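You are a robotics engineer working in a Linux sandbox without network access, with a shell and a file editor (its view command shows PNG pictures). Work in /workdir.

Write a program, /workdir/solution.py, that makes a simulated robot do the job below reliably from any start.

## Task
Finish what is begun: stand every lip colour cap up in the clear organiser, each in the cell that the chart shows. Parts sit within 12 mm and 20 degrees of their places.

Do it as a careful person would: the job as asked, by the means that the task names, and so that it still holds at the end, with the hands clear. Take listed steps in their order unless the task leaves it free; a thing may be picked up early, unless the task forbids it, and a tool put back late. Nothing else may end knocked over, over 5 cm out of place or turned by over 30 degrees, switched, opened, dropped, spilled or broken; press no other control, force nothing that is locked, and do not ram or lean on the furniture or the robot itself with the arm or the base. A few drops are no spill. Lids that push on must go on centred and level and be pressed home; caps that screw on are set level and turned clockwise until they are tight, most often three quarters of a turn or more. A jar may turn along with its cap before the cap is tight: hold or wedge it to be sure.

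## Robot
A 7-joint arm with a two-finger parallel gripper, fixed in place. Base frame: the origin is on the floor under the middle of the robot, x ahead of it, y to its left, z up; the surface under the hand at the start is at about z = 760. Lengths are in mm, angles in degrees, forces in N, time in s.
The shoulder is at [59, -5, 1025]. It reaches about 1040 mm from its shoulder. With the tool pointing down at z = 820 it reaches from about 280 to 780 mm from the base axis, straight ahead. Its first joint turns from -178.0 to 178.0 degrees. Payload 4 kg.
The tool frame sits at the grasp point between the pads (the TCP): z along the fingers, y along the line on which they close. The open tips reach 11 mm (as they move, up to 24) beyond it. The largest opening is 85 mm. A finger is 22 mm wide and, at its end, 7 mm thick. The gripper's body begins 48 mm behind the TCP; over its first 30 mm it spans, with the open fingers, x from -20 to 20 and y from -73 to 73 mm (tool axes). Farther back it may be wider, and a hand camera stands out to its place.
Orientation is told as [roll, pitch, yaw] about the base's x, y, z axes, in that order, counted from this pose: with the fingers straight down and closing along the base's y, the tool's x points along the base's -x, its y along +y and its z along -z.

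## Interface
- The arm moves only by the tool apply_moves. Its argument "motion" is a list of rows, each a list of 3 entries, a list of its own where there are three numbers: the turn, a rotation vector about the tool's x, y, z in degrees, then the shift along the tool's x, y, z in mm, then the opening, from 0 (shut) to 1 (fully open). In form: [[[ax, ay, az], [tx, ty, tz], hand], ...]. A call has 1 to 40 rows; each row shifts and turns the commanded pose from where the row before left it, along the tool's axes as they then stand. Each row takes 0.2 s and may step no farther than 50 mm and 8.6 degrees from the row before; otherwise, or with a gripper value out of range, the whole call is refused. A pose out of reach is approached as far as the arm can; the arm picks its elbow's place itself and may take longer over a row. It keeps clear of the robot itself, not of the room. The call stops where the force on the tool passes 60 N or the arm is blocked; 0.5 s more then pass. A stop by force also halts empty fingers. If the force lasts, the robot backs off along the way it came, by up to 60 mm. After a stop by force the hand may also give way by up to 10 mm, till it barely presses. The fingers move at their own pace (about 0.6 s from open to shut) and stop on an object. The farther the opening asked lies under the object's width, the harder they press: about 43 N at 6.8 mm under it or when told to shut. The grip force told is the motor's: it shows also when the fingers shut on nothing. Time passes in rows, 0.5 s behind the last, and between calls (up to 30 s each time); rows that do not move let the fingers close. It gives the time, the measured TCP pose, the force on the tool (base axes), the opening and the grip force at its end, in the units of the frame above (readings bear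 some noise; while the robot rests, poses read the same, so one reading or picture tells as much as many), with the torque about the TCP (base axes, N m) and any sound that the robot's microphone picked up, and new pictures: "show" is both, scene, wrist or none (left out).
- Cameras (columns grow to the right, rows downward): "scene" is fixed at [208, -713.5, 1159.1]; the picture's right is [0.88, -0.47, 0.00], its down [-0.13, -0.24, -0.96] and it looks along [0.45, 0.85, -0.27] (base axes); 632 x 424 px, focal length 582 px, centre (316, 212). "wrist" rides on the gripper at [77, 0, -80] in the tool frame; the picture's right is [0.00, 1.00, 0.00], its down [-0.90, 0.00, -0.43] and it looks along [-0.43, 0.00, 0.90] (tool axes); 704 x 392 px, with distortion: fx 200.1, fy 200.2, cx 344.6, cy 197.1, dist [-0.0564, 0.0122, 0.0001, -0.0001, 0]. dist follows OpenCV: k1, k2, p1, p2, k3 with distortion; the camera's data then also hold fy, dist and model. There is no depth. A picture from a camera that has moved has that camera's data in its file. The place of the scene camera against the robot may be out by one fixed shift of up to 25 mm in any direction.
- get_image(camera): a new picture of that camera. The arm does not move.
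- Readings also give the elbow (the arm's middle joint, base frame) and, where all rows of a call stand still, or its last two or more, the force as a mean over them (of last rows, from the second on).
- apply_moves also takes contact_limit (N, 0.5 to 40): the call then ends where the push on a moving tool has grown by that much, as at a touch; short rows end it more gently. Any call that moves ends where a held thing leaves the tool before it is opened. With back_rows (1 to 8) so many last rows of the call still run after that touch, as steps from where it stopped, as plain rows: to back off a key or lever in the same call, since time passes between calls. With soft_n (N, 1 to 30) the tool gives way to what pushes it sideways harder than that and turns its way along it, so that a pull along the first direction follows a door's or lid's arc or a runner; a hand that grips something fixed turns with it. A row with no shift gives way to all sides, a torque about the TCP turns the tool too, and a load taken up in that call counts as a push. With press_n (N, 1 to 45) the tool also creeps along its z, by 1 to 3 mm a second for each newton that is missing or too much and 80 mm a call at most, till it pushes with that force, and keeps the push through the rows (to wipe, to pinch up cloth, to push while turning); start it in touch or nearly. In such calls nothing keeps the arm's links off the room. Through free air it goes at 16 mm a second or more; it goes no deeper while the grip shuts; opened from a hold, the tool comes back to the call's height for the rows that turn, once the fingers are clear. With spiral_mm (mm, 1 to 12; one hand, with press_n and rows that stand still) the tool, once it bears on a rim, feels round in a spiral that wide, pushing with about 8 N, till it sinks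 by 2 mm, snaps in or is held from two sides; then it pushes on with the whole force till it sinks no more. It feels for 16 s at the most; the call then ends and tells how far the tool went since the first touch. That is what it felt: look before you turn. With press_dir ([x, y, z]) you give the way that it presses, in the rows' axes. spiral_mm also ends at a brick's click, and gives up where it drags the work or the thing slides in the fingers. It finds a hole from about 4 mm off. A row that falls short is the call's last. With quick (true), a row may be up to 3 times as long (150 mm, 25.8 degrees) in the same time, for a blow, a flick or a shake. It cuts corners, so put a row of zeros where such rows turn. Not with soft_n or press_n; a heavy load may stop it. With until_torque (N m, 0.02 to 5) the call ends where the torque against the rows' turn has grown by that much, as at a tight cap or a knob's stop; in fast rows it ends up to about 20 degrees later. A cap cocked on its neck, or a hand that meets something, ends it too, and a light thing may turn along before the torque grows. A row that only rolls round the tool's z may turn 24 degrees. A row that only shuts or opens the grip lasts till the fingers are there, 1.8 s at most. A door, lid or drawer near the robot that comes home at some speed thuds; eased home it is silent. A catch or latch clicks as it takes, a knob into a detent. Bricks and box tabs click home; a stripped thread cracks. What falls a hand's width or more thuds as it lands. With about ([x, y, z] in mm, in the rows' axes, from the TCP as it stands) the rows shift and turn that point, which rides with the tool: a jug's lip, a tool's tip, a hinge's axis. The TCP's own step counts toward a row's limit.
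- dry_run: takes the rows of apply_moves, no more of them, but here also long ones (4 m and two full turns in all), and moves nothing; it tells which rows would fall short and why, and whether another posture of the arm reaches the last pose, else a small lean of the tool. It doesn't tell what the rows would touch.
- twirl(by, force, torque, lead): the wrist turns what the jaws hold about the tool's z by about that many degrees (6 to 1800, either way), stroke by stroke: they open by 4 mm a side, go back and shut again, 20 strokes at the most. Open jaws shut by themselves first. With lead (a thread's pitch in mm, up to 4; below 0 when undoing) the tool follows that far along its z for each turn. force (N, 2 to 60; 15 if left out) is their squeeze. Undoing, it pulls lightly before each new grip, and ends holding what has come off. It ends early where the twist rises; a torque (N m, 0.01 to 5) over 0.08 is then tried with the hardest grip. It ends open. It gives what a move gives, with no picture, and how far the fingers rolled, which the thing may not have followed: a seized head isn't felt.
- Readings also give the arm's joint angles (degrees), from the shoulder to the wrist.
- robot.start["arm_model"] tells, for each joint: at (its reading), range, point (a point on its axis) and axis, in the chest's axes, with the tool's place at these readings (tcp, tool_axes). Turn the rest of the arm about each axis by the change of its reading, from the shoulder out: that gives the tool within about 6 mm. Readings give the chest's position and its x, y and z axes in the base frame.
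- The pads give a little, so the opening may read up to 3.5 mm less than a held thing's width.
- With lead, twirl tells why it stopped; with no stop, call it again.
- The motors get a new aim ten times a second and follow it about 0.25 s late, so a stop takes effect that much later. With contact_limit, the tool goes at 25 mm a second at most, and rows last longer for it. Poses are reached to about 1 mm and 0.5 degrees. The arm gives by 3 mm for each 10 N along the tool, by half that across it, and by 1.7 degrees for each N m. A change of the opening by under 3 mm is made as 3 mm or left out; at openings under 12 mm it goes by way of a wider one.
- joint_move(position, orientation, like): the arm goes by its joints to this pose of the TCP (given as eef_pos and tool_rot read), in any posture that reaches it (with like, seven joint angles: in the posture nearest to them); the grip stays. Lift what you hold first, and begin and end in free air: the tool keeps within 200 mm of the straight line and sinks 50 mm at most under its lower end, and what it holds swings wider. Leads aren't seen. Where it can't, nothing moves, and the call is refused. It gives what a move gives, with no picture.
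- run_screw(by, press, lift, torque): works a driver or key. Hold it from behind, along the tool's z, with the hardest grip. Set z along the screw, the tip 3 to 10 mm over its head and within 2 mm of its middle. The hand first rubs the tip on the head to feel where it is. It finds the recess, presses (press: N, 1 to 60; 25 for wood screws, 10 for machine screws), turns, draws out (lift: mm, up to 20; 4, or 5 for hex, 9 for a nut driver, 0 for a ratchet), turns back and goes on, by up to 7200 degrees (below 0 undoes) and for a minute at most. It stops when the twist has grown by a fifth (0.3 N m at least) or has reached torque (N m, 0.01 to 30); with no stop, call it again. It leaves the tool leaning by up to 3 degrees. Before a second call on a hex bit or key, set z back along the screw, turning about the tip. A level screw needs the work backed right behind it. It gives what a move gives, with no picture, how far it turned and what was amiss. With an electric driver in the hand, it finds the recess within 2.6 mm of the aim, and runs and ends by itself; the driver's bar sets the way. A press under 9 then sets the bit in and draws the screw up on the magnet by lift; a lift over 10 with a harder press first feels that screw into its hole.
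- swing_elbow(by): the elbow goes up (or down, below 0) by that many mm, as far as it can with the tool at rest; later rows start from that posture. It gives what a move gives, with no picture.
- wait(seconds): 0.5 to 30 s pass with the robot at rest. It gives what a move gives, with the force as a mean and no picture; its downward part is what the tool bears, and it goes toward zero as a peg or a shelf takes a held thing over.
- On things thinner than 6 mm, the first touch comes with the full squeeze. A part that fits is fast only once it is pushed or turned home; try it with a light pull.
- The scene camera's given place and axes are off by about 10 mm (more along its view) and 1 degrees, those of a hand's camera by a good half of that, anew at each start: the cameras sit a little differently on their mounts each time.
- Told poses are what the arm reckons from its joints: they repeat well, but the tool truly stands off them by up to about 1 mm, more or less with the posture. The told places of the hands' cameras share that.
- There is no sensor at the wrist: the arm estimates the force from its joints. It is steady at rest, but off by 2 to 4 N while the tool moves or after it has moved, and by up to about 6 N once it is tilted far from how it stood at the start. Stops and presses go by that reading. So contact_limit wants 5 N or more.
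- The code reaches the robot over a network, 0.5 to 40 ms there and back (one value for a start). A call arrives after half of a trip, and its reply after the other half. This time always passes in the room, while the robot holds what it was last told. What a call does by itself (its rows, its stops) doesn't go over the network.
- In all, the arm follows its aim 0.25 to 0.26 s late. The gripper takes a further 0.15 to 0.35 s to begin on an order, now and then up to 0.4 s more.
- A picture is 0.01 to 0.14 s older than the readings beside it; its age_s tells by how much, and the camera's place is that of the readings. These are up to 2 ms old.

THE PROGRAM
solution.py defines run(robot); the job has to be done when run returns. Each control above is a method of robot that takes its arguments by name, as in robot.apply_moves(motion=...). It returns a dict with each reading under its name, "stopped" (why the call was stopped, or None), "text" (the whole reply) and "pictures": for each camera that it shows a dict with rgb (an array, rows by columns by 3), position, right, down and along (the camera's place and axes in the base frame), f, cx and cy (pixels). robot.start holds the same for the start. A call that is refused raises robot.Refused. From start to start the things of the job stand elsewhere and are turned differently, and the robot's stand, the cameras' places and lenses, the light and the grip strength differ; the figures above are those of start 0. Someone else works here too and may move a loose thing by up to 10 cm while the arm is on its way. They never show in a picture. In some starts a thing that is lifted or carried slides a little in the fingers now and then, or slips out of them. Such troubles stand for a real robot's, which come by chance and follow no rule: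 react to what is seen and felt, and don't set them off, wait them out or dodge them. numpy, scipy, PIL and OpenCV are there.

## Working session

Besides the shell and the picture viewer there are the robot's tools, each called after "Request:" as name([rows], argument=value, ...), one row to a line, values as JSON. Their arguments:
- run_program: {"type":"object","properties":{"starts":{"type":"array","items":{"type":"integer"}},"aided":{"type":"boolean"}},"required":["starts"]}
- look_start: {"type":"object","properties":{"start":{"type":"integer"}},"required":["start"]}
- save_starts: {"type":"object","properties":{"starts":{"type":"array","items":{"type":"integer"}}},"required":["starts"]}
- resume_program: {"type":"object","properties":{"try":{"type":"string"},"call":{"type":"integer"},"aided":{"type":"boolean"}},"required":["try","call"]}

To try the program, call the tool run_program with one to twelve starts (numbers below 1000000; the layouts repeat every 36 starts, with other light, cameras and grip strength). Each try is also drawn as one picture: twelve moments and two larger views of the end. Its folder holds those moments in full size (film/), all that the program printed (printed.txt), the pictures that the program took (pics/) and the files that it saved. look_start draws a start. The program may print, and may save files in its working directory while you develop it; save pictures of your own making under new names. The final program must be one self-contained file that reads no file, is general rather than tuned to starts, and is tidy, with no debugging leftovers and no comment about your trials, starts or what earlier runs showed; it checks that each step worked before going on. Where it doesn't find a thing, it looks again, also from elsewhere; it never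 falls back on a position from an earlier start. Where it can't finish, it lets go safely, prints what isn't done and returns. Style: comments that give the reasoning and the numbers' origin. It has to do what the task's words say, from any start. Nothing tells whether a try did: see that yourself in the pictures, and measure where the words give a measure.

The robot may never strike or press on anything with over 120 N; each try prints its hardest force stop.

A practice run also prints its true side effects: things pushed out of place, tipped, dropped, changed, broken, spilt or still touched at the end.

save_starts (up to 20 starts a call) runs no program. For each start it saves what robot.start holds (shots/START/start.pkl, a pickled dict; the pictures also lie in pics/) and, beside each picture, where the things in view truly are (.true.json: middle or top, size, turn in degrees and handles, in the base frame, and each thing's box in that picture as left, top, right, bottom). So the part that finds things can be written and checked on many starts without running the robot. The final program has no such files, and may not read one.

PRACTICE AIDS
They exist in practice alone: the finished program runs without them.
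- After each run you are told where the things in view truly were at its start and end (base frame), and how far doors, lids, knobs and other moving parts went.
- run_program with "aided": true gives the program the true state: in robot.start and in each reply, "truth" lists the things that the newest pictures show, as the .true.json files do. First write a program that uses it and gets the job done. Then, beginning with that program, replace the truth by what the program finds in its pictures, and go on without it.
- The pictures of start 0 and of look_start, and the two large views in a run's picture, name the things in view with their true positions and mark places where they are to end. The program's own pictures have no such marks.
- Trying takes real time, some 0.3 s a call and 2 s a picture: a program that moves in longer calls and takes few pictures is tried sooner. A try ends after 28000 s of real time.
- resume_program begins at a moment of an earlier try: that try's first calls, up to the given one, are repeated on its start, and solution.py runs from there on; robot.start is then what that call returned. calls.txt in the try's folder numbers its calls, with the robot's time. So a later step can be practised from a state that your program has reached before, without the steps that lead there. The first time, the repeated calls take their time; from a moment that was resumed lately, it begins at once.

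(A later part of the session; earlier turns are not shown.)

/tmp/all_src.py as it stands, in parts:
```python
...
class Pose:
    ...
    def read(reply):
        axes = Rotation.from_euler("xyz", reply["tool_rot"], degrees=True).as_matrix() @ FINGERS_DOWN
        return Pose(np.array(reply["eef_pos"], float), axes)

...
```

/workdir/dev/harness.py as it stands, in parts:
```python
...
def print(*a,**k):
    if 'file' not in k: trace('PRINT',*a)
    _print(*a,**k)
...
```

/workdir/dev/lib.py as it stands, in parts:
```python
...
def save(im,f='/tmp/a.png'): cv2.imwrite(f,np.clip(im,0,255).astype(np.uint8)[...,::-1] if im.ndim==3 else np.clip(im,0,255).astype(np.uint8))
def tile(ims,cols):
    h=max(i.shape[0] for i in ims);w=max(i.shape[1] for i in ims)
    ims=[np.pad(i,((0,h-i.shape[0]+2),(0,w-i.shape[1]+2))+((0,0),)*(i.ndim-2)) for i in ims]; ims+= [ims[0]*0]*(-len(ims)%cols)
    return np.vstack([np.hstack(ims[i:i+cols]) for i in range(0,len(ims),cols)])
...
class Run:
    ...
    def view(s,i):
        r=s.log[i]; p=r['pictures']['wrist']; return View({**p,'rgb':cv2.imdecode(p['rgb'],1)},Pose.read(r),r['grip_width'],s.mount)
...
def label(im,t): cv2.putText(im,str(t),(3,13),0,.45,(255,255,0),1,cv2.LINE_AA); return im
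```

```bash
cd /workdir; cat src/f_organiser.py src/g_scene.py src/h_grips.py
```

```text
# ---------------------------------------------------------------- the organiser

# Its own frame lies on the table under its middle, x toward its back. It is a stair of 4 rows of 6 cells; the
# sizes were measured in the hand camera's pictures and the floors by touch.
CELL_PITCH, CELL_WIDTH, HALF_DEPTH, HALF_WIDTH = 25.0, 23.0, 51.0, 76.0
FLOORS = (2.0, 11.0, 20.0, 29.0)        # from the front row to the back row


def rim_height(x):
    return np.minimum(47.6 + 0.4 * x, 63)


def cell_floor(row, column):
    """The middle of a cell's floor; row 0 is the front one and column 0 the left one as the robot sees them."""
    return np.array([(row - 1.5) * CELL_PITCH, (2.5 - column) * CELL_PITCH, FLOORS[row]])


def cell_of(kind):
    """(row, column) of the cell that the chart gives to this kind."""
    line, column = divmod(KINDS.index(kind), 6)
    return 3 - line, column


def rim_marks():
    """Points on the walls' upper edges, which show as thin bright lines, with the edges' directions and rows."""
    marks = []
    for row, step in itertools.product(range(4), (-6, -2, 2, 6)):
        x = cell_floor(row, 0)[0]
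        marks += [(x - 12.5, y + step, rim_height(x - 12.5), 0, 1, 0, row) for y in np.arange(-62.5, 63, 25)]
        marks += [(x + step, y, rim_height(x + step), 1, 0, 0.4, row) for y in np.arange(-75, 76, 25)]
    marks = np.array(marks)
    return marks[:, :3], marks[:, 3:6], marks[:, 6]


RIM_POINTS, RIM_DIRECTIONS, RIM_ROWS = rim_marks()


def organiser_at(x, y, heading):
    return Pose(np.array([x, y, TABLE]), turn("z", heading))


def organiser_outline(organiser):
    corners = itertools.product((-HALF_DEPTH, HALF_DEPTH), (-HALF_WIDTH, HALF_WIDTH), (0, 1))
    return organiser.to_base(np.array([(x, y, top * rim_height(x)) for x, y, top in corners]))


def guess_organiser(sights):
    """Sweep the grid of rims over maps of thin bright lines, one map for each row's height. The open side faces
    the robot, as its chart does."""
    lines = np.zeros((4, 2) + MAP_SHAPE, np.float32)
    for row in range(4):
        points = map_points(TABLE + rim_height(cell_floor(row, 0)[0] - 6))
        total = 1e-3
        for view, visible in sights:
            pixels = view.project(points)
            lightness = sample(view.tones[..., 0], pixels)
            weight = sample(visible, pixels) * np.exp(-(np.linalg.norm(points - view.camera.at, axis=-1) / 250) ** 2)
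            total = total + weight
            for way in (0, 1):
                flanks = np.roll(lightness, 2, axis=way), np.roll(lightness, -2, axis=way)
                ridge = np.clip(lightness - np.maximum(*flanks), 0, 0.04) * (np.minimum(*flanks) > -0.15)
                lines[row, way] += weight * ridge
        lines[row] /= total + 0.1
    best = (-np.inf, None)
    for heading in range(-24, 25, 2):
        cells = (RIM_POINTS @ turn("z", heading).T)[:, :2] / MAP_CELL
        score = np.zeros((MAP_SHAPE[0] - 130, MAP_SHAPE[1] - 130), np.float32)
        for (i, j), row, direction in zip(cells.round().astype(int) + 65, RIM_ROWS, RIM_DIRECTIONS):
            score += lines[int(row), int(direction[0]), i:i + score.shape[0], j:j + score.shape[1]]
        place = MAP_CORNER + MAP_CELL * (np.array(np.unravel_index(score.argmax(), score.shape)) + 65)
        best = max(best, (score.max(), (*place, heading)))
    return organiser_at(*best[1])


def fit_organiser(sights, guess):
    """The organiser's pose from its rims within a few mm of the guess, and the share of the rims in sight that
    were found there."""
    start = np.array([*guess.at[:2], bearing(guess.axes[:, 0])])
    place = start
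    for reach in (4, 2.5, 1.5):
        organiser, matches, in_sight = organiser_at(*place), [], 0
        for view, visible in sights:
            points = organiser.to_base(RIM_POINTS)
            pixels, normals = across(view, points, RIM_DIRECTIONS @ organiser.axes.T)
            found, strength = strongest(view.grey, pixels, normals, reach, order=2)
            flanks = [found + side * normals for side in (-2.5, 2.5)]
            seen = (np.linalg.norm(points - view.camera.at, axis=1) < 330) & (sample(visible, pixels) > 0.99)
            seen &= np.minimum(*(sample(view.tones[..., 0], flank) for flank in flanks)) > -0.25
            good = seen & (strength > 0.015 * sample(view.grey, pixels))
            matches.append((view, RIM_POINTS[good], found[good], normals[good]))
            in_sight += seen.sum()

        def misfit(place):      # the tail is a weak pull toward the guess, for when few rims show
            organiser = organiser_at(*place)
            gaps = [((view.project(organiser.to_base(points)) - found) * normals).sum(axis=1)
                    for view, points, found, normals in matches]
            return np.concatenate(gaps + [0.3 * (place - start)])

        place = least_squares(misfit, place, loss="cauchy", f_scale=0.5).x
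    return organiser_at(*place), (abs(misfit(place)[:-3]) < 0.8).sum() / max(in_sight, 30)
# ---------------------------------------------------------------- what is where

BEGUN = [kind for kind in KINDS[:6] if kind.name != "square beige"]      # these stand in the back row already


def nearest(tubes, points, distance=Tube.distance):
    """Distance of each point from the nearest of the tubes; anything over 30 mm counts as 30."""
    flat = points.reshape(-1, 3)
    result = np.full(len(flat), 30.0)
    for tube in tubes:
        close = np.flatnonzero((abs(flat - tube.middle) < abs(tube.axis) * tube.kind.length / 2 + 42).all(axis=1))
        if len(close):
            result[close] = np.minimum(result[close], distance(tube, flat[close]))
    return result.reshape(points.shape[:-1])


def room_beside(tube, points):
    """Room for a finger tip that comes down beside a lying tube. A tip that overlaps a round flank a little rolls
    it aside; one that overlaps an end or a square tube lands on it, so such overlaps count several times."""
    offset = points - tube.middle
    side, over = abs(offset @ tube.sides()[0]), np.maximum(offset[..., 2], 0)
    radial = (np.maximum(side, over) if tube.kind.square else np.hypot(side, over)) - tube.kind.radius
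    if tube.kind.square:
        radial = np.minimum(radial, 3 * radial - 3)
    return np.maximum(radial, 3 * (abs(offset @ tube.axis) - tube.kind.length / 2) - 4)


@dataclass
class Scene:
    organiser: Pose
    standing: dict          # kind: its tube in the organiser's frame
    lying: dict             # kind: its tube on the table
    furniture: np.ndarray   # map of the signed distance from the chart, the wall, the boxes and the unseen

    @staticmethod
    def upright(kind):
        return Tube(kind, cell_floor(*cell_of(kind)), UP)

    def standing_tubes(self):
        return [tube.seen_from(self.organiser) for tube in self.standing.values()]

    def without(self, kind):
        return replace(self, standing={k: tube for k, tube in self.standing.items() if k is not kind},
                       lying={k: tube for k, tube in self.lying.items() if k is not kind})

    def sight(self, view, *held):
        """(view, mask of what neither the gripper, nor a held tube, nor a standing one hides)."""
        hidden = view.silhouette([tube.surface() for tube in self.standing_tubes() + list(held)], grow=2)
        return view, view.open_sky * ~hidden

    def map_table(self, views):
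        """Find the lip colours that are still to do. Whatever else is not table, the flat green mat or the
        organiser is taken to be tall furniture."""
        sights = [self.sight(view) for view in views]
        tones, points = mosaic(sights), map_points(TABLE + 8)
        smooth = cv2.GaussianBlur(tones, (0, 0), 1.2)
        bare, by_organiser = bare_table(tones), self.from_organiser(points) < 28
        wide_open = opened(bare, 18, 2000) | by_organiser       # larger than any blank patch of the chart
        region = distance_transform_edt(~wide_open) * MAP_CELL < 70     # half of the widest heap
        found = find_tubes(sights, tones, region, [kind for kind in KINDS if kind not in self.standing])
        self.lying = {tube.kind: tube for tube in found}
        mat = (smooth[..., 1] < -0.08) & (smooth[..., 2] > 0.28)
        clear = opened(bare, 9, 0) | mat | by_organiser | (nearest(found, points) < 20)
        clear |= points[..., 0] < 420       # the table's front edge and the floor before it
        solid = opened(~clear, 16, 1200)
        self.furniture = MAP_CELL * (distance_transform_edt(~solid) - distance_transform_edt(solid)).astype(np.float32)

    def from_furniture(self, points):
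        over = points[..., 2] - (TABLE + 300)       # the chart, 270 mm high, is the tallest thing before the wall
        return np.maximum(sample(self.furniture, map_pixels(points)), np.where(points[..., 0] < 900, over, -99))

    def from_organiser(self, points):
        x, y, z = np.moveaxis(self.organiser.to_own(points), -1, 0)
        gaps = np.stack([abs(x) - HALF_DEPTH, abs(y) - HALF_WIDTH, 0.93 * (z - rim_height(x))])
        return np.linalg.norm(np.maximum(gaps, 0), axis=0) + np.minimum(gaps.max(axis=0), 0)

    def from_cells(self, points):
        """Distance from the organiser and what stands in it."""
        return np.minimum(self.from_organiser(points), nearest(self.standing_tubes(), points))

    def from_things(self, points):
        return np.minimum(self.from_cells(points), nearest(self.lying.values(), points))
# ---------------------------------------------------------------- choosing grips

AMPLE = 3.0     # more room than this is worth nothing: tubes are located and poses reached to about 1 mm
FINGER_GAPS = np.array([4.0, 3, 2, 1, 0, -1, -2, -3, -4])
SLANT = 28.0    # between the fingers and a tube that is to be stood up: any less and the wrist meets the table


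@dataclass
class Grip:
    pose: Pose
    opening: float      # on the way down
    room: float         # the least room anywhere; below 0 the fingers have to wedge tubes apart
    cost: float


def grip_pose(tube, axes, station, offset, floor_gap):
    """The TCP's pose with the middle between the finger tips at this distance from the tube's foot, offset along
    the closing line, and the pads' lowest corner floor_gap over the table."""
    width = tube.kind.width
    drop = PAD_HALF_WIDTH * abs(axes[2, 0]) + (width / 2 + 3 + PAD_THICKNESS) * abs(axes[2, 1])
    tips = tube.at(station) + offset * axes[:, 1]
    rise = np.cross(tube.axis, axes[:, 1])
    tips = tips + rise * (TABLE + floor_gap + drop - tips[2]) / rise[2]
    return Pose(tips - tip_reach(width) * axes[:, 2], axes)


def finger_gaps(scene, tube, pose):
    """For each finger the gap to the tube that leaves it most room, and the least room of the two."""
    gaps, rooms = [], []
    for pad, side in zip(finger_parts(round(tube.kind.width)), (1, -1)):
        points = pose.to_base(pad[pad[:, 2] > 0]) + side * FINGER_GAPS[:, None, None] * pose.axes[:, 1]
        room = np.minimum(nearest([tube, *scene.lying.values()], points, room_beside),
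                          scene.from_organiser(points) - 1).min(axis=1)
        best = np.minimum(room, AMPLE + 0.5).argmax()
        gaps.append(FINGER_GAPS[best])
        rooms.append(room[best])
    return gaps, min(rooms)


def hand_room(scene, pose, opening):
    """Room for all of the hand but its pads. Nothing here overhangs, so the way straight down is free if its end
    is. The fingers' sloping backs may push lying tubes aside; the furniture's outline is rough, so it gets five
    times the margin."""
    parts = finger_parts(round(opening))
    backs, rest = pose.to_base(np.concatenate(parts[2:4])), pose.to_base(np.concatenate(parts[4:] + [HAND_BODY]))
    points = np.concatenate([backs, rest])
    return min(2 * scene.from_cells(points).min() - 4, 2 * nearest(scene.lying.values(), rest).min() - 2,
               nearest(scene.lying.values(), backs).min() + 5, scene.from_furniture(points).min() / 5,
               rest[:, 2].min() - TABLE - 3)


def best_grip(scene, arm, tube, shapes, floor_gap):
    """The roomiest and plainest grip among (cost, yaw, pitch, roll, station) shapes; None if none is in reach."""
    scene = scene.without(tube.kind)
    scene.lying = {kind: other for kind, other in scene.lying.items()
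                   if np.linalg.norm(other.middle - tube.middle) < 320}
    best, postures = None, {}
    for cost, yaw, pitch, roll, station in sorted(shapes):
        if best and cost >= best.cost:
            break
        axes = attitude(yaw, pitch, roll)
        pose = grip_pose(tube, axes, station, 0, floor_gap)
        (left, right), room = finger_gaps(scene, tube, pose)
        if best and cost + AMPLE - room >= best.cost:
            continue
        pose = grip_pose(tube, axes, station, (left - right) / 2, floor_gap)
        opening = tube.kind.width + left + right
        postures = [arm.posture(pose.moved(lift * UP)) for lift in (0, 45)]
        if None in postures:
            continue
        room = min(room, hand_room(scene, pose, opening), AMPLE)
        cost += AMPLE - room + 0.2 * max(awkwardness for _, awkwardness in postures)
        if not best or cost < best.cost:
            best = Grip(pose, opening, room, cost)
    return best


def carrying_grip(scene, arm, tube):
    """A grip from above, anywhere along the tube, to move it to a free spot."""
    half = tube.kind.length / 2
    shapes = [(0.6 * (along / half) ** 2 + 0.012 * abs(pitch) + 0.06 * abs(roll),
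               bearing(tube.axis) + flip, pitch, roll, half + along)
              for along in np.linspace(-half, half, 15) for flip in (0, 180) for pitch in (0, -12, 12, -25, 25, -36, 36)
              for roll in ((0,) if tube.kind.square else (0, -10, 10))]
    return best_grip(scene, arm, tube, shapes, floor_gap=1.2)


def standing_grip(scene, arm, tube, slant, depth):
    """A low, slanting grip from behind the cap, with the tips' middle this deep under the top of the cap."""
    return best_grip(scene, arm, tube, [(0, bearing(tube.axis), 90 - slant, 0, tube.kind.length - depth)], floor_gap=0.6)


def grip_depth(scene, kind):
    """How deep under the top of the cap to grip a tube that is to be stood up: deep is safer, but the fingers
    should end up beside little more than the tops of its neighbours in the row."""
    tube = scene.upright(kind)
    tops = [other.top[2] for other in scene.standing.values() if np.linalg.norm(other.foot - tube.foot) < 26]
    return np.clip(tube.top[2] - max(tops, default=0) + 5, 13, 21)


def placing_pose(scene, held, lift=0.0, shift=0.0):
    """The TCP's pose that stands the held tube (given in the tool frame) in its cell, lift over the floor and
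    shifted to the left. The hand leans toward the robot, over the rows that are still empty."""
    slant = math.degrees(math.atan2(-held.axis[0], -held.axis[2]))
    axes = scene.organiser.axes @ attitude(0, -slant)
    foot = scene.organiser.to_base(scene.upright(held.kind).foot + [0, shift, lift])
    return Pose(foot - axes @ held.foot, axes)


def in_hand(tube, pose):
    """The tube in the tool frame once the fingers have shut on it at this pose, which centres it between them."""
    own = tube.relative_to(pose)
    axis = unit(own.axis * [1, 0, 1])
    station = -own.foot @ own.axis
    return Tube(tube.kind, own.at(station) * [1, 0, 1] - station * axis, axis)


def slant_for(scene, arm, kind):
    """The steeper the hand stands at a near cell, the less the arm has to fold."""
    tube = lying(kind, 0, 0, 0)
    for slant in (SLANT, 26, 24, 23):
        held = in_hand(tube, grip_pose(tube, attitude(0, 90 - slant), kind.length - 17, 0, 0.6))
        if all(arm.posture(placing_pose(scene, held, lift)) for lift in (0, 45)):
            break
    return slant


def free_spot(scene, arm, held, grip_axes, origin):
    """The TCP's pose that lays the held tube down where a slanting grip has ample room, or failing that merely
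    clear of everything; None if there is no such spot. The cap points roughly at the robot, for a plain posture."""
    kind, axis = held.kind, grip_axes @ held.axis
    slant, depth = slant_for(scene, arm, kind), grip_depth(scene, kind)
    spots = []
    for x, y in itertools.product(range(470, 741, 15), range(-400, 561, 15)):
        spots += [(math.dist((x, y), origin[:2]) / 500 + abs(math.hypot(x, y) - 700) / 100 + abs(twist) / 60,
                   lying(kind, x, y, bearing((x, y)) + 180 + twist)) for twist in (0, -25, 25, -50, 50)]
    spots = [tube for _, tube in sorted(spots, key=lambda spot: spot[0])]
    cores = np.array([tube.at(np.linspace(0, kind.length, 6)) for tube in spots])
    clear = (scene.from_things(cores).min(axis=1) > 29) & (scene.from_furniture(cores).min(axis=1) > 60)
    clear &= scene.from_organiser(cores).min(axis=1) > 75       # it has yet to fill up
    fallback = None
    for tube in itertools.islice(itertools.compress(spots, clear), 1500):
        axes = turn("z", bearing(tube.axis) - bearing(axis)) @ grip_axes
        pose = Pose(tube.middle - axes @ held.middle, axes)
        slanting = grip_pose(tube, attitude(bearing(tube.axis), 90 - slant), kind.length - depth, 0, 0.6)
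        if fallback and not arm.posture(slanting):
            continue
        if all(arm.posture(pose.moved(lift * UP)) for lift in (0, 45)) and hand_room(scene, pose, kind.width + 8) > AMPLE:
            grip = standing_grip(scene, arm, tube, slant, depth)
            if grip and grip.room >= AMPLE and grip.cost < 0.3:
                return pose
            fallback = fallback or pose
    return fallback


def seating(scene, held):
    """(lift, shift) at which to let go of the held tube: as near the floor as the fingers get beside the
    neighbours, using the cell's play to the side if that helps."""
    play = max(0.0, (CELL_WIDTH - held.kind.width) / 2 - 2)
    fingers = np.concatenate(finger_parts(round(held.kind.width)))
    others = scene.standing_tubes()
    for lift in np.arange(0.5, 18, 1.5):
        for shift in (0, play / 2, -play / 2, play, -play):
            if nearest(others, placing_pose(scene, held, lift, shift).to_base(fingers)).min() > 1.5:
                return lift, shift
    return lift, 0
```

```bash
cd /workdir; cat src/i_hand.py src/j_job.py dev/harness.py dev/build.py
```

```text
# ---------------------------------------------------------------- moving

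class Mishap(Exception):
    """Things are not as they were thought to be: a tube has gone, slipped out or is in the way."""


class Hand:
    """The arm's controls, and what the gripper holds."""

    def __init__(self, robot):
        self.robot, self.reply = robot, robot.start
        self.arm = Arm(robot.start)
        self.mount = NOMINAL_MOUNT
        self.order = 85.0       # the opening last asked for
        self.held = None        # the tube between the fingers, in the tool frame

    @property
    def pose(self):
        return Pose.read(self.reply)

    @property
    def joints(self):
        return np.array(self.reply["joint angles"])

    @property
    def opening(self):
        return self.reply["grip_width"]

    def take_reply(self, reply):
        """Keep the readings, and notice a lost tube: the pads give by 3.5 mm at most."""
        self.reply = reply
        if self.held and self.opening < self.held.kind.width - 4.5:
            name, self.held = self.held.kind.name, None
            raise Mishap(f"{name} slipped out of the fingers")

    def slide(self, *targets, opening=None, step=45.0, **options):
        """Set the opening, then go in straight lines through the poses. True if nothing stopped the move."""
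        rows, pose = [], self.pose
        if opening is not None:
            self.order = opening
        still = [[0, 0, 0], [0, 0, 0], self.order / 85]
        if opening is not None or not targets:
            rows.append(still)
        for target in targets:
            twist = Rotation.from_matrix(pose.axes.T @ target.axes).as_rotvec(degrees=True)
            count = math.ceil(max(np.linalg.norm(target.at - pose.at) / step, np.linalg.norm(twist) / 7, 0.1))
            for i in range(count):
                axes = pose.axes @ Rotation.from_rotvec(twist * i / count, degrees=True).as_matrix()
                rows.append([(twist / count).tolist(), ((target.at - pose.at) @ axes / count).tolist(), still[2]])
            rows.append(still)      # the arm lags by a row, and would cut the corner
            pose = target
        for first in range(0, len(rows), 40):
            self.take_reply(self.robot.apply_moves(motion=rows[first:first + 40], **options))
            if self.reply["stopped"]:
                return False
        return True

    def swing(self, pose, joints):
        orientation = Rotation.from_matrix(pose.axes @ FINGERS_DOWN).as_euler("xyz", degrees=True)
        self.take_reply(self.robot.joint_move(position=pose.at.tolist(), orientation=orientation.tolist(),
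                                              like=joints.tolist()))
        return not self.reply["stopped"]

    def look(self, *targets, opening=None):
        """Slide, and return the hand camera's view from there."""
        self.slide(*targets, opening=opening, show="wrist")
        return View(self.reply["pictures"]["wrist"], self.pose, self.opening, self.mount)

    def travel(self, scene, target):
        """Go by the joints to the target, or to a pose from which a straight slide reaches it. The way is as low
        as is safe, so that a tube that slips out does not fall far."""
        body = hand_points(max(self.opening, self.order))[::3]
        if self.held:
            body = np.concatenate([body, self.held.surface()])

        def room(poses):
            points = np.array([pose.to_base(body) for pose in poses])
            return np.array([min(scene.from_things(points).min(), points[..., 2].min() - TABLE),
                             scene.from_furniture(points).min()])

        def exits(pose):
            """Poses above and nearer the robot that a straight slide joins to this one, the closest first."""
            floor, inward = np.minimum(room([pose]) - 1, 4), -level(bearing(pose.at))
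            for rise, pull in itertools.product((0, 25, 50, 85, 120, 160, 200), (0, 30, 70, 130)):
                shift = rise * UP + pull * inward
                if self.arm.posture(pose.moved(shift)):
                    if (room([pose.moved(shift * part) for part in np.linspace(0.1, 1, 10)]) >= floor).all():
                        yield rise + 0.6 * pull, pose.moved(shift), room([pose.moved(shift)])

        def shortfall(rooms):
            return np.maximum(14 - rooms, 0) @ [1, 0.3]

        here, best = self.pose, None
        pairs = itertools.product([(0, here, room([here]))] + [way for way in exits(here) if way[0]], exits(target))
        ways = [(30 * shortfall(np.minimum(a[2], b[2])) + a[0] + b[0], a[0] + b[0], a[1], b[1]) for a, b in pairs]
        for least_cost, detour, start, end in sorted(ways, key=lambda way: way[0]):
            if best and least_cost >= best[0]:
                break
            first = self.joints if start is here else self.arm.posture(start, self.joints)[0]
            last = self.arm.posture(end, first)[0]
            path = np.linspace(first, last, 3 + int(abs(last - first).max() / 4))
            cost = 30 * shortfall(room([self.arm.forward(joints)[0] for joints in path])) + detour
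            if not best or cost < best[0]:
                best = cost, start, end, last
        if not best:
            raise Mishap("a pose is out of reach")
        _, start, end, last = best
        if not ((start is here or self.slide(start)) and self.swing(end, last)):
            raise Mishap("the arm was stopped on its way")
# ---------------------------------------------------------------- the job

# From these places (x, y at z = 975) the hand camera sees the whole work area at least three times.
SURVEY = [(520, -190), (680, -190), (680, 0), (520, 0), (520, 190), (680, 190), (560, 380)]
HOVER = 45.0        # over a grip: the finger tips are clear of all lying tubes


class Job:
    def __init__(self, robot):
        self.hand = Hand(robot)
        self.arm = self.hand.arm
        self.scene = None

    def survey(self):
        hand = self.hand
        stops = [Pose(np.array([x, y, 975.0]), attitude(180, 20)) for x, y in SURVEY]
        if self.scene:
            hand.travel(self.scene, stops[0])
        else:
            hand.swing(stops[0], self.arm.posture(stops[0], hand.joints)[0])
        views = [hand.look(stop, opening=85 if stop is stops[0] else None) for stop in stops]
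        if not self.scene:
            hand.mount = calibrate_mount(views)
            for view in views:
                view.mount_at(hand.mount)
            self.scene = Scene(None, {kind: Scene.upright(kind) for kind in BEGUN}, {}, None)
        sights = [(view, view.open_sky) for view in views]
        self.scene.organiser = fit_organiser(sights, guess_organiser(sights))[0]
        self.scene.map_table(views)

    def refit(self, view, tube):
        """Update the tube and its neighbours from a close view."""
        scene, sights = self.scene, [self.scene.sight(view)]
        for reach in (4.5, 18):
            found, colour, outline, share = fit_lying(sights, tube, reach)
            if colour > 0.55 and outline > 0.7 and share > 0.4:
                break
        else:
            raise Mishap(f"{tube.kind.name} is no longer where it was")
        for other in list(scene.lying.values()):
            if other is not tube and tube.distance(other.surface()).min() < 20:
                moved, colour, outline, share = fit_lying(sights, other, 3)
                if colour > 0.55 and outline > 0.7 and share > 0.5:
                    scene.lying[other.kind] = moved
        scene.lying[tube.kind] = found
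        return found

    def pick(self, tube, grip, plan):
        """Look at the tube from over the grip, plan the grip afresh and take it. True if the tube is held."""
        hand, scene = self.hand, self.scene
        for _ in range(3):
            above = grip.pose.moved(HOVER * UP)
            wide = max(grip.opening, 50) if hand_room(scene, above, 50) > AMPLE else grip.opening
            if hand.opening > wide + 3:
                hand.slide(opening=wide)
            hand.travel(scene, above)
            tube = self.refit(hand.look(above, opening=wide), tube)
            grip = plan(tube)
            if grip is None:
                return False
            if np.linalg.norm(grip.pose.at - above.at + HOVER * UP) < 30 and np.trace(grip.pose.axes.T @ above.axes) > 2.8:
                break
        else:
            hand.travel(scene, grip.pose.moved(HOVER * UP))
        above = grip.pose.moved(HOVER * UP)
        hand.slide(above, grip.pose.moved(26 * UP), opening=grip.opening)
        hand.slide(grip.pose, step=4.5, contact_limit=8 if grip.room > 1 else 14)
        if hand.pose.at[2] < grip.pose.at[2] + 3:
            hand.slide(opening=0)
            if -3.5 < hand.opening - tube.kind.width < 2:
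                del scene.lying[tube.kind]
                hand.held = in_hand(tube, hand.pose)
                hand.slide(above, step=25)
                return True
            hand.slide(opening=max(grip.opening, hand.opening + 4))
        hand.slide(above)
        return False

    def lay_down(self, grip_axes):
        """Lay the held tube on a free spot; grip_axes are the tool's axes at which it is level."""
        hand, scene, held = self.hand, self.scene, self.hand.held
        spot = free_spot(scene, self.arm, held, grip_axes, hand.pose.at)
        hand.travel(scene, spot.moved(30 * UP))
        hand.slide(spot.moved(30 * UP), spot.moved(12 * UP))
        hand.slide(spot, step=4, contact_limit=10)
        tube = held.seen_from(hand.pose)
        scene.lying[held.kind] = lying(held.kind, *tube.middle[:2], bearing(tube.axis))
        hand.held = None
        hand.slide(spot.moved(HOVER * UP), opening=held.kind.width + 10)

    def insert(self):
        hand, scene, held = self.hand, self.scene, self.hand.held
        floor = scene.upright(held.kind).foot
        depth = rim_height(floor[0] - CELL_PITCH / 2) - floor[2]        # of the floor under the cell's front rim
        over = depth + 22       # the back rim is 10 mm higher
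        hand.travel(scene, placing_pose(scene, held, over))
        view = hand.look(placing_pose(scene, held, over))
        organiser, share = fit_organiser([scene.sight(view, held.seen_from(view.tool))], scene.organiser)
        if share > 0.4:
            scene.organiser = organiser
        lift, shift = seating(scene, held)
        seat = placing_pose(scene, held, lift, shift)
        for nudge in ((0, 0), (1.5, 0), (-1.5, 0), (0, 1.5), (0, -1.5)):
            pose = seat.moved(scene.organiser.axes[:, :2] @ nudge)
            hand.slide(pose.moved((depth + 15 - lift) * UP), pose, step=3, contact_limit=6)
            if hand.pose.at[2] - seat.at[2] + lift < depth - 6:
                break
            hand.slide(hand.pose.moved(12 * UP))
        else:
            return False
        hand.held = None
        scene.standing[held.kind] = Tube(held.kind, floor + [0, shift, 0], UP)
        hand.slide(opening=held.kind.width + 3.5)
        hand.look(hand.pose.moved(35 * UP))
        return True

    def advance(self, kind):
        """One pick toward standing this kind in its cell: of the tube itself, or of one that hems it in."""
        scene, arm = self.scene, self.arm
        if kind not in scene.lying:
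            raise Mishap(f"{kind.name} is not in sight")
        tube, slant, depth = scene.lying[kind], slant_for(scene, arm, kind), grip_depth(scene, kind)

        def slanting(tube):
            grip = standing_grip(scene, arm, tube, slant, depth)
            return grip if grip and grip.room > 2 else None

        if grip := slanting(tube):
            if self.pick(tube, grip, slanting):
                grip_axes = attitude(0, 90 - slant)
                if not self.insert():
                    self.lay_down(grip_axes)
            return
        options = [(carrying_grip(scene, arm, tube), tube)]
        if options[0][0] is None or options[0][0].room < 0.5:
            options += [(carrying_grip(scene, arm, other), other) for other in scene.lying.values()
                        if other is not tube and tube.distance(other.surface()).min() < 25]
        options = [(min(grip.room, 1) - (other is not tube) * (0.8 + tube.distance(other.surface()).min() / 20), grip, other)
                   for grip, other in options if grip]
        _, grip, tube = max(options, key=lambda option: option[0])
        if self.pick(tube, grip, functools.partial(carrying_grip, scene, arm)):
            self.lay_down(self.hand.pose.axes)

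    def work(self):
        self.survey()
        # Back rows first, so that the hand leans over empty cells; short before long, so that it clears neighbours.
        for kind in sorted(KINDS, key=lambda kind: (-cell_of(kind)[0], kind.length)):
            for _ in range(9):
                if kind in self.scene.standing:
                    break
                try:
                    self.advance(kind)
                except Mishap as mishap:
                    print(f"Looking again: {mishap}.")
                    self.survey()
        self.hand.travel(self.scene, Pose(np.array([480.0, 0, 1000]), attitude(0, -20)))
        self.hand.look()


def run(robot):
    Job(robot).work()
import pickle,time,traceback
np.set_printoptions(suppress=True,precision=1,linewidth=250)
_T=open('trace.txt','a'); _LOG=[]; _EV=[]; _t0=time.time()
def trace(*a): print(*a,file=_T,flush=True)
def _s(x):
    if isinstance(x,Tube): return f'<{x.kind.name} {x.middle} h{bearing(x.axis):.1f} z{x.axis[2]:.2f}>'
    if isinstance(x,Kind): return x.name
    if isinstance(x,Pose): return f'P{x.at}{Rotation.from_matrix(x.axes@FINGERS_DOWN).as_euler("xyz",degrees=True)}'
    if isinstance(x,Grip): return f'G({_s(x.pose)} w{x.opening:.1f} room{x.room:.1f} cost{x.cost:.1f})'
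    if isinstance(x,(tuple,list)): return '('+', '.join(_s(y) for y in x[:6])+')'
    if isinstance(x,(float,np.floating)): return '%.2f'%x
    if isinstance(x,(int,bool,str,np.bool_)) or x is None: return str(x)
    if isinstance(x,np.ndarray) and x.size<8: return str(x)
    return '.'
def _p(x):
    if isinstance(x,Tube): return ('T',x.kind.name,x.foot,x.axis)
    if isinstance(x,Pose): return ('P',x.at,x.axes)
    if isinstance(x,(tuple,list)): return [_p(y) for y in x]
    if isinstance(x,dict): return [_p(y) for y in x.values()]
    return x if isinstance(x,(int,float,str,np.floating)) else None
class _Proxy:
    def __init__(s,r): s._r=r; s.start=r.start; s.Refused=r.Refused; s._rec(r.start,'start',{})
    def _rec(s,r,n,kw):
        c=dict(r); c['pictures']={k:{**p,'rgb':cv2.imencode('.png',p['rgb'])[1]} for k,p in (r.get('pictures') or {}).items()}
        j=_JOB[0] if _JOB else None
        if j and j.scene: c['belief']=dict(held=_p(j.hand.held),org=_p(j.scene.organiser),lying=_p(j.scene.lying),standing=_p(j.scene.standing),mount=_p(j.hand.mount),ctx=list(_CTX))
        c['call']=(n,kw); _LOG.append(c)
        trace('   #%d'%(len(_LOG)-1),n[:5],'w%.0f c%.0f'%(time.time()-_t0,r['clock']),r['eef_pos'],r['tool_rot'],'F',r['wrist_force'],'g',r['grip_width'],r['gripper_force'],'J',np.array(r['joint angles']).round().astype(int),'PIC' if c['pictures'] else '',('STOP '+r['stopped'][:110]) if r.get('stopped') else '',[ (k,r[k]) for k in r if 'sound' in k or 'heard' in k] or '')
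        return r
    def __getattr__(s,n):
        f=getattr(s._r,n); return lambda **kw: s._rec(f(**kw),n,kw)
_JOB=[]; _CTX=[]
def _wrap(f,name,pre):
    def g(*a,**k):
        if name.startswith('Job') and not _JOB: _JOB.append(a[0])
        if pre: trace('>'*(1+len(_CTX)),name,' '.join(x for x in map(_s,a) if x!='.'))
        elif any(c in('Job.survey','free_spot') for c in _CTX) and name in('fit_lying','standing_grip'): return f(*a,**k)
        _CTX.append(name); t=time.process_time()
        try: r=f(*a,**k)
        finally: _CTX.pop()
        if r is not None or not pre: trace(' '*(1+len(_CTX)),name,'->',_s(r),'%.1fs'%(time.process_time()-t))
        _EV.append((len(_LOG)-1,name,_p(a),_p(r)))
        return r
    return g
for _n in [n for n in vars(Job) if not n.startswith('_') and n!='work']: setattr(Job,_n,_wrap(getattr(Job,_n),'Job.'+_n,True))
for _n in TRACED: globals()[_n]=_wrap(globals()[_n],_n,False)
_run=run; _print=print
def print(*a,**k):
    if 'file' not in k: trace('PRINT',*a)
    _print(*a,**k)
def run(robot):
    try: _run(_Proxy(robot))
    except BaseException: trace(traceback.format_exc()); raise
    finally: pickle.dump((_LOG,_EV),open('log.pkl','wb'))
import glob,sys
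src='\n\n'.join(open(f).read() for f in sorted(glob.glob('/workdir/src/[a-z]_*.py')))
if len(sys.argv)>1 and sys.argv[1]=='final': open('/workdir/solution.py','w').write(src)
else:
    extra=open(sys.argv[1]).read() if len(sys.argv)>1 else ''
    open('/workdir/solution.py','w').write(src+'\n'+extra+"\nTRACED=[n for n in 'fit_lying fit_organiser carrying_grip standing_grip free_spot seating fit_held fit_standing'.split() if n in globals()]\n"+open('/workdir/dev/harness.py').read())
```

```bash
cd /workdir; cat dev/lib.py dev/tr.sh dev/fake.py; ls runs runs/013_start1 runs/013_start1/film
```

```text
import glob,pickle,time,json,os,sys
_src=''.join(open(f).read()+'\n\n' for f in sorted(glob.glob('/workdir/src/[a-z]_*.py')))
open('/tmp/all_src.py','w').write(_src); exec(compile(_src,'/tmp/all_src.py','exec'),globals())
np.set_printoptions(suppress=True,precision=2,linewidth=200)
SURVEYS=sorted(glob.glob('/workdir/runs/01[01]_*')); OLD=sorted(glob.glob('/workdir/runs/00[45]_*'))
MOUNTS=pickle.load(open('/workdir/dev/mounts.pkl','rb'))
def load(d,name='log.pkl'):
    L=pickle.load(open(d+'/'+name,'rb'))
    V=[View(r['pictures']['wrist'],Pose.read(r),r['grip_width'],NOMINAL_MOUNT) for r in L[1:] if 'wrist' in r['pictures']]
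    V=[v for v in V if v.opening>80 and v.tool.axes[2,2]<-.9 and v.tool.at[2]<1010]
    m=Pose(*MOUNTS[d]) if d in MOUNTS else calibrate_mount(V)
    for v in V: v.mount_at(m)
    return V,m,L
def truth(d):
    L=pickle.load(open(d+'/log.pkl','rb'))
    if 'truth' in L[0]: return {t['name']:t for t in L[0]['truth']}
    s=int(d.split('start')[1])%36; th={}
    for c in('scene','wrist'):
        for t in json.load(open(f'/workdir/shots/{s}/pics/000_{c}.true.json'))['things']: th[t['name']]=t
    return th
def save(im,f='/tmp/a.png'): cv2.imwrite(f,np.clip(im,0,255).astype(np.uint8)[...,::-1] if im.ndim==3 else np.clip(im,0,255).astype(np.uint8))
def tile(ims,cols):
    h=max(i.shape[0] for i in ims);w=max(i.shape[1] for i in ims)
    ims=[np.pad(i,((0,h-i.shape[0]+2),(0,w-i.shape[1]+2))+((0,0),)*(i.ndim-2)) for i in ims]; ims+= [ims[0]*0]*(-len(ims)%cols)
    return np.vstack([np.hstack(ims[i:i+cols]) for i in range(0,len(ims),cols)])
def untone(t):
    L,a,b=np.moveaxis(t,-1,0); g=L-(a-b)/3
    return np.exp(np.stack([g+a,g,g-b],-1))*1.25-.25
NAMES={'black lipstick':'black lipstick','pale pink lemon-print lip gloss':'pale pink, lemon','lilac-cap lip gloss':'lilac cap, no lemon','peach lemon-print lip gloss':'peach, lemon','square pink lipstick':'square pink lipstick','gold-cap lip gloss':'brown, gold cap','crusted cream lip oil':'cream, crusted','silver-cap lip gloss':'red, silver cap','purple lip cream':'all purple','coral and pink lip tint':'coral and pink','flower-cap lip gloss':'flowers on the cap','red-striped lip tint':'red stripes','crusted white lip tint':'slim white, crusted','clear pink lip gloss':'long, all pink','short pink black-cap lip gloss':'short, black cap','long red black-cap lip gloss':'long, black cap','frosted-cap lip tint':'dark red, grey cap'}
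def true_tubes(th):
    o={}
    for k,t in th.items():
        if k in NAMES:
            u=level(t['yaw']+90); o[NAMES[k]]=(np.array(t['centre'])-u*t['size'][2]/2,t['yaw']+90)
    return o
KN={k.name:k for k in KINDS}
def scenes():
    F={**pickle.load(open('/workdir/dev/found0.pkl','rb')),**pickle.load(open('/workdir/dev/found1.pkl','rb'))}
    return {d:(Scene(Pose(*f['org']),{k:Scene.upright(k) for k in BEGUN},{KN[n]:Tube(KN[n],a,b) for n,a,b in f['tubes']},f['furn']),Arm(f['start']),f['tones'].astype(np.float32)) for d,f in sorted(F.items())}
def unp(x):
    if isinstance(x,tuple) and x and x[0]=='T': return Tube(KN[x[1]],x[2],x[3])
    if isinstance(x,tuple) and x and x[0]=='P': return Pose(x[1],x[2])
    return [unp(y) for y in x] if isinstance(x,list) else x
class Run:
    def __init__(s,d):
        s.d=d if d.startswith('/') else '/workdir/runs/'+d; s.log,ev=pickle.load(open(s.d+'/log.pkl','rb')); s.ev=[(i,n,unp(a),unp(r)) for i,n,a,r in ev]
        s.mount=next(unp(r['belief']['mount']) for r in s.log if 'belief' in r); s.pics=[i for i,r in enumerate(s.log) if i and 'wrist' in r['pictures']]
    def view(s,i):
        r=s.log[i]; p=r['pictures']['wrist']; return View({**p,'rgb':cv2.imdecode(p['rgb'],1)},Pose.read(r),r['grip_width'],s.mount)
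    def scene(s,i):
        b=s.log[i]['belief']; return Scene(unp(b['org']),{t.kind:t for t in unp(b['standing'])},{t.kind:t for t in unp(b['lying'])},None)
    def held(s,i): return unp(s.log[i]['belief']['held'])
    def truth(s,i): return {NAMES.get(t['name'],t['name']):t for t in s.log[i].get('truth',[])}
    def true_lying(s,i): return {KN[n]:Tube(KN[n],f,level(h)) for n,(f,h) in true_tubes({t['name']:t for t in s.log[i].get('truth',[]) if t['tilt']>85 and t['centre'][2]<773}).items()}
def crop(v,at,Z=3,size=340,tubes=(),flip=False):
    c0=v.project(at); M=np.float32([[Z,0,-Z*c0[0]+size/2],[0,Z,-Z*c0[1]+size/2]])
    im=cv2.warpAffine(v.rgb*150/np.percentile(v.grey,70),M,(size,size),flags=cv2.INTER_CUBIC).clip(0,255).astype(np.uint8)
    for t,col in tubes:
        px=v.project(t.surface())*Z+M[:,2]; cv2.polylines(im,[cv2.convexHull((px*8).round().astype(np.int32))],True,col,1,cv2.LINE_AA,3)
    return im[::-1,::-1].copy() if flip else im
def label(im,t): cv2.putText(im,str(t),(3,13),0,.45,(255,255,0),1,cv2.LINE_AA); return im
#!/bin/bash
# compact view of a trace: tr.sh run [from] [to]
sed -n "${2:-1},${3:-\$}p" /workdir/runs/$1/trace.txt | grep -v 'carrying_grip -> None\|standing_grip -> None' | sed -E 's/ +/ /g; s/, /,/g; s/the force on the tool changed.*/contact/' | cut -c1-${W:-190}
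# kinematic stand-in for the robot: checks the planning code paths and timing without the simulator
exec(open('/workdir/dev/lib.py').read())
class Fake:
    def __init__(s,arm,start):
        s.arm=arm; s.p=Pose(np.array([560.,380,975]),attitude(180,20)); s.q=arm.posture(s.p)[0]; s.w=85; s.start={**start,**s.rep()}; s.n=0; s.t=0; s.job=None; s.low=[]
    def rep(s): return dict(eef_pos=s.p.at.tolist(),tool_rot=Rotation.from_matrix(s.p.axes@FINGERS_DOWN).as_euler('xyz',degrees=True).tolist(),grip_width=s.w,stopped=None,**{'joint angles':list(s.q)})
    def check(s,p,tag,lim):
        h=s.job.hand; S=s.job.scene; b=hand_points(s.w); b=p.to_base(np.concatenate([b,h.held.surface()]) if h.held else b)
        r=(round(S.from_things(b).min()),round(S.from_furniture(b).min()),round(b[:,2].min()-TABLE))
        if min(r)<lim: s.low.append((tag,r))
    def apply_moves(s,motion,**k):
        s.n+=1; s.t+=.5+.2*len(motion)
        for a,t,g in motion:
            assert np.linalg.norm(a)<8.6 and np.linalg.norm(t)<=50 and 0<=g<=1
            s.p=Pose(s.p.to_base(np.array(t,float)),s.p.axes@Rotation.from_rotvec(a,degrees=True).as_matrix())
            if g: s.w=g*85
            elif not s.job.hand.held: s.w=min(s.job.scene.lying.values(),key=lambda t:t.distance(s.p.to_base(np.array([0,0,20.])))).kind.width
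        r=s.arm.posture(s.p,s.q)
        if r is None: s.low.append(('reach',s.p.at.round()))
        else: s.q=r[0]
        return s.rep()
    def joint_move(s,position,orientation,like):
        s.n+=1; s.t+=.5+abs(s.q-like).max()/20; n=len(s.low)
        for q in np.linspace(s.q,like,30): s.check(s.arm.forward(q)[0],'swing',5)
        s.low[n:]=sorted(s.low[n:],key=lambda x:min(x[1]))[:1]
        s.q=np.array(like); s.p=Pose.read(dict(eef_pos=position,tool_rot=orientation)); return s.rep()
def flook(self,*t,opening=None): self.slide(*t,opening=opening); return type('V',(),{'tool':self.pose})
Hand.look=flook; Job.survey=lambda s:None; Job.refit=lambda s,v,t:t; fit_organiser=lambda s,g:(g,1); Scene.sight=lambda *a:None
_seat=seating; LIFTS=[]
def seating(S,h): r=_seat(S,h); LIFTS.append('%s:%g/%.1f'%(h.kind.name[:5],*r)); return r
F={**pickle.load(open('/workdir/dev/found0.pkl','rb')),**pickle.load(open('/workdir/dev/found1.pkl','rb'))}
if __name__=='__main__':
  for d,(S,arm,t) in scenes().items():
    if not any(d.endswith('start'+a) for a in sys.argv[1:]): continue
    t0=time.time(); R=Fake(arm,F[d]['start']); J=Job(R); R.job=J; J.scene=S; LIFTS.clear(); J.work()
    print(d[14:],'%.0fs'%(time.time()-t0),'calls',R.n,'sim %.0f'%R.t,len(S.standing),R.low,*LIFTS,flush=True)
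runs:
003_start1
004_start0
004_start4
005_start1
005_start18
005_start19
005_start20
005_start26
005_start6
006_start19
007_start19
008_start19
009_start13
010_start13
011_start38
011_start43
011_start47
011_start50
011_start51
011_start64
011_start66
011_start69
011_start70
011_start72
012_start13
013_start1
013_start13
013_start19

runs/013_start1:
calls.txt
film
film.png
log.pkl
pics
printed.txt
solution.py
trace.txt

runs/013_start1/film:
00_0s.png
01_35s.png
02_70s.png
03_90s.png
04_125s.png
05_160s.png
06_212s.png
07_271s.png
08_346s.png
09_406s.png
10_516s.png
11_646s.png
```

View /workdir/start0/pics/000_scene.png

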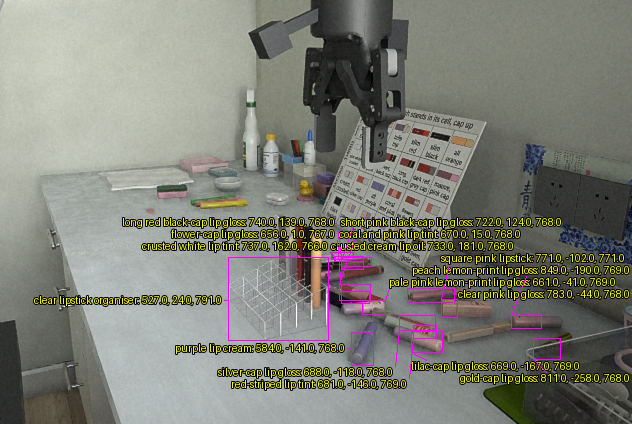

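```bash
cd /workdir; cat runs/013_start1/printed.txt | tail -20; grep -n "Job.insert\|Job.advance\|PRINT" runs/013_start1/trace.txt | cut -c1-120 | head -60; cat > /tmp/v.py <<'E'
exec(open('/workdir/dev/lib.py').read())
R=Run('013_start1')
ims=[]
for i in R.pics:
    ctx=R.log[i].get('belief',{}).get('ctx',[])
    if 'Job.insert' in ctx:
        v=R.view(i); print(i,v.opening,v.tool.at); ims.append(label(np.clip(v.rgb*150/np.percentile(v.grey,70),0,255).astype(np.uint8)[:,120:570].copy(),i))
save(tile(ims[:12],4))
E
python /tmp/v.py
```

```text
  File "solution.py", line 1249, in insert
    hand.travel(scene, placing_pose(scene, held, over))
    ~~~~~~~~~~~^^^^^^^^^^^^^^^^^^^^^^^^^^^^^^^^^^^^^^^^
  File "solution.py", line 1150, in travel
    if not ((start is here or self.slide(start)) and self.swing(end, last)):
                                                     ~~~~~~~~~~^^^^^^^^^^^
  File "solution.py", line 1102, in swing
    self.take_reply(self.robot.joint_move(position=pose.at.tolist(), orientation=orientation.tolist(),
                    ~~~~~~~~~~~~~~~~~~~~~^^^^^^^^^^^^^^^^^^^^^^^^^^^^^^^^^^^^^^^^^^^^^^^^^^^^^^^^^^^^^
                                          like=joints.tolist()))
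                                          ^^^^^^^^^^^^^^^^^^^^^
  File "solution.py", line 1348, in <lambda>
    f=getattr(s._r,n); return lambda **kw: s._rec(f(**kw),n,kw)
                                                  ~^^^^^^
           ~~~~~~~~~~~~^^
Refused: it found no way there; nothing moved
12:> Job.advance square beige
51:> Job.advance square beige
66:>> Job.insert 
75:   Job.insert -> True 2.6s
76:> Job.advance short, black cap
105:> Job.advance short, black cap
123:> Job.advance short, black cap
141:> Job.advance short, black cap
177:> Job.advance short, black cap
191:>> Job.insert 
199:   Job.insert -> True 0.6s
200:> Job.advance long, black cap
224:> Job.advance long, black cap
239:>> Job.insert 
248:   Job.insert -> True 0.9s
249:> Job.advance slim white, crusted
272:> Job.advance slim white, crusted
287:>> Job.insert 
295:   Job.insert -> True 0.4s
296:> Job.advance long, all pink
320:> Job.advance long, all pink
335:>> Job.insert 
344:   Job.insert -> True 1.5s
345:> Job.advance dark red, grey cap
360:>> Job.insert 
369:   Job.insert -> True 1.8s
370:> Job.advance mauve, pink cap
379:PRINT Looking again: mauve, pink cap is no longer where it was.
390:> Job.advance mauve, pink cap
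407:>> Job.insert 
416:   Job.insert -> True 5.1s
417:> Job.advance red stripes
445:> Job.advance red stripes
469:> Job.advance red stripes
495:> Job.advance red stripes
510:>> Job.insert 
32 11.9 [769.7  50.7 954.5]
35 16.8 [770.5  51.9 948.4]
80 16.1 [747.2  27.1 915.9]
83 19.6 [746.8  25.8 902.8]
104 16.1 [746.    1.3 931.4]
107 19.6 [746.5   1.5 917. ]
127 12.2 [745.3  76.8 932.4]
130 16.1 [746.   76.6 919.2]
152 16.1 [746.6  51.9 946.1]
155 19.6 [747.5  50.2 932.1]
165 17.5 [744.8 -23.2 946.8]
168 20.6 [745.3 -24.5 932.8]
190 14.0 [741.4 -49.  959.7]
193 17.5 [744.1 -48.1 946.5]
```

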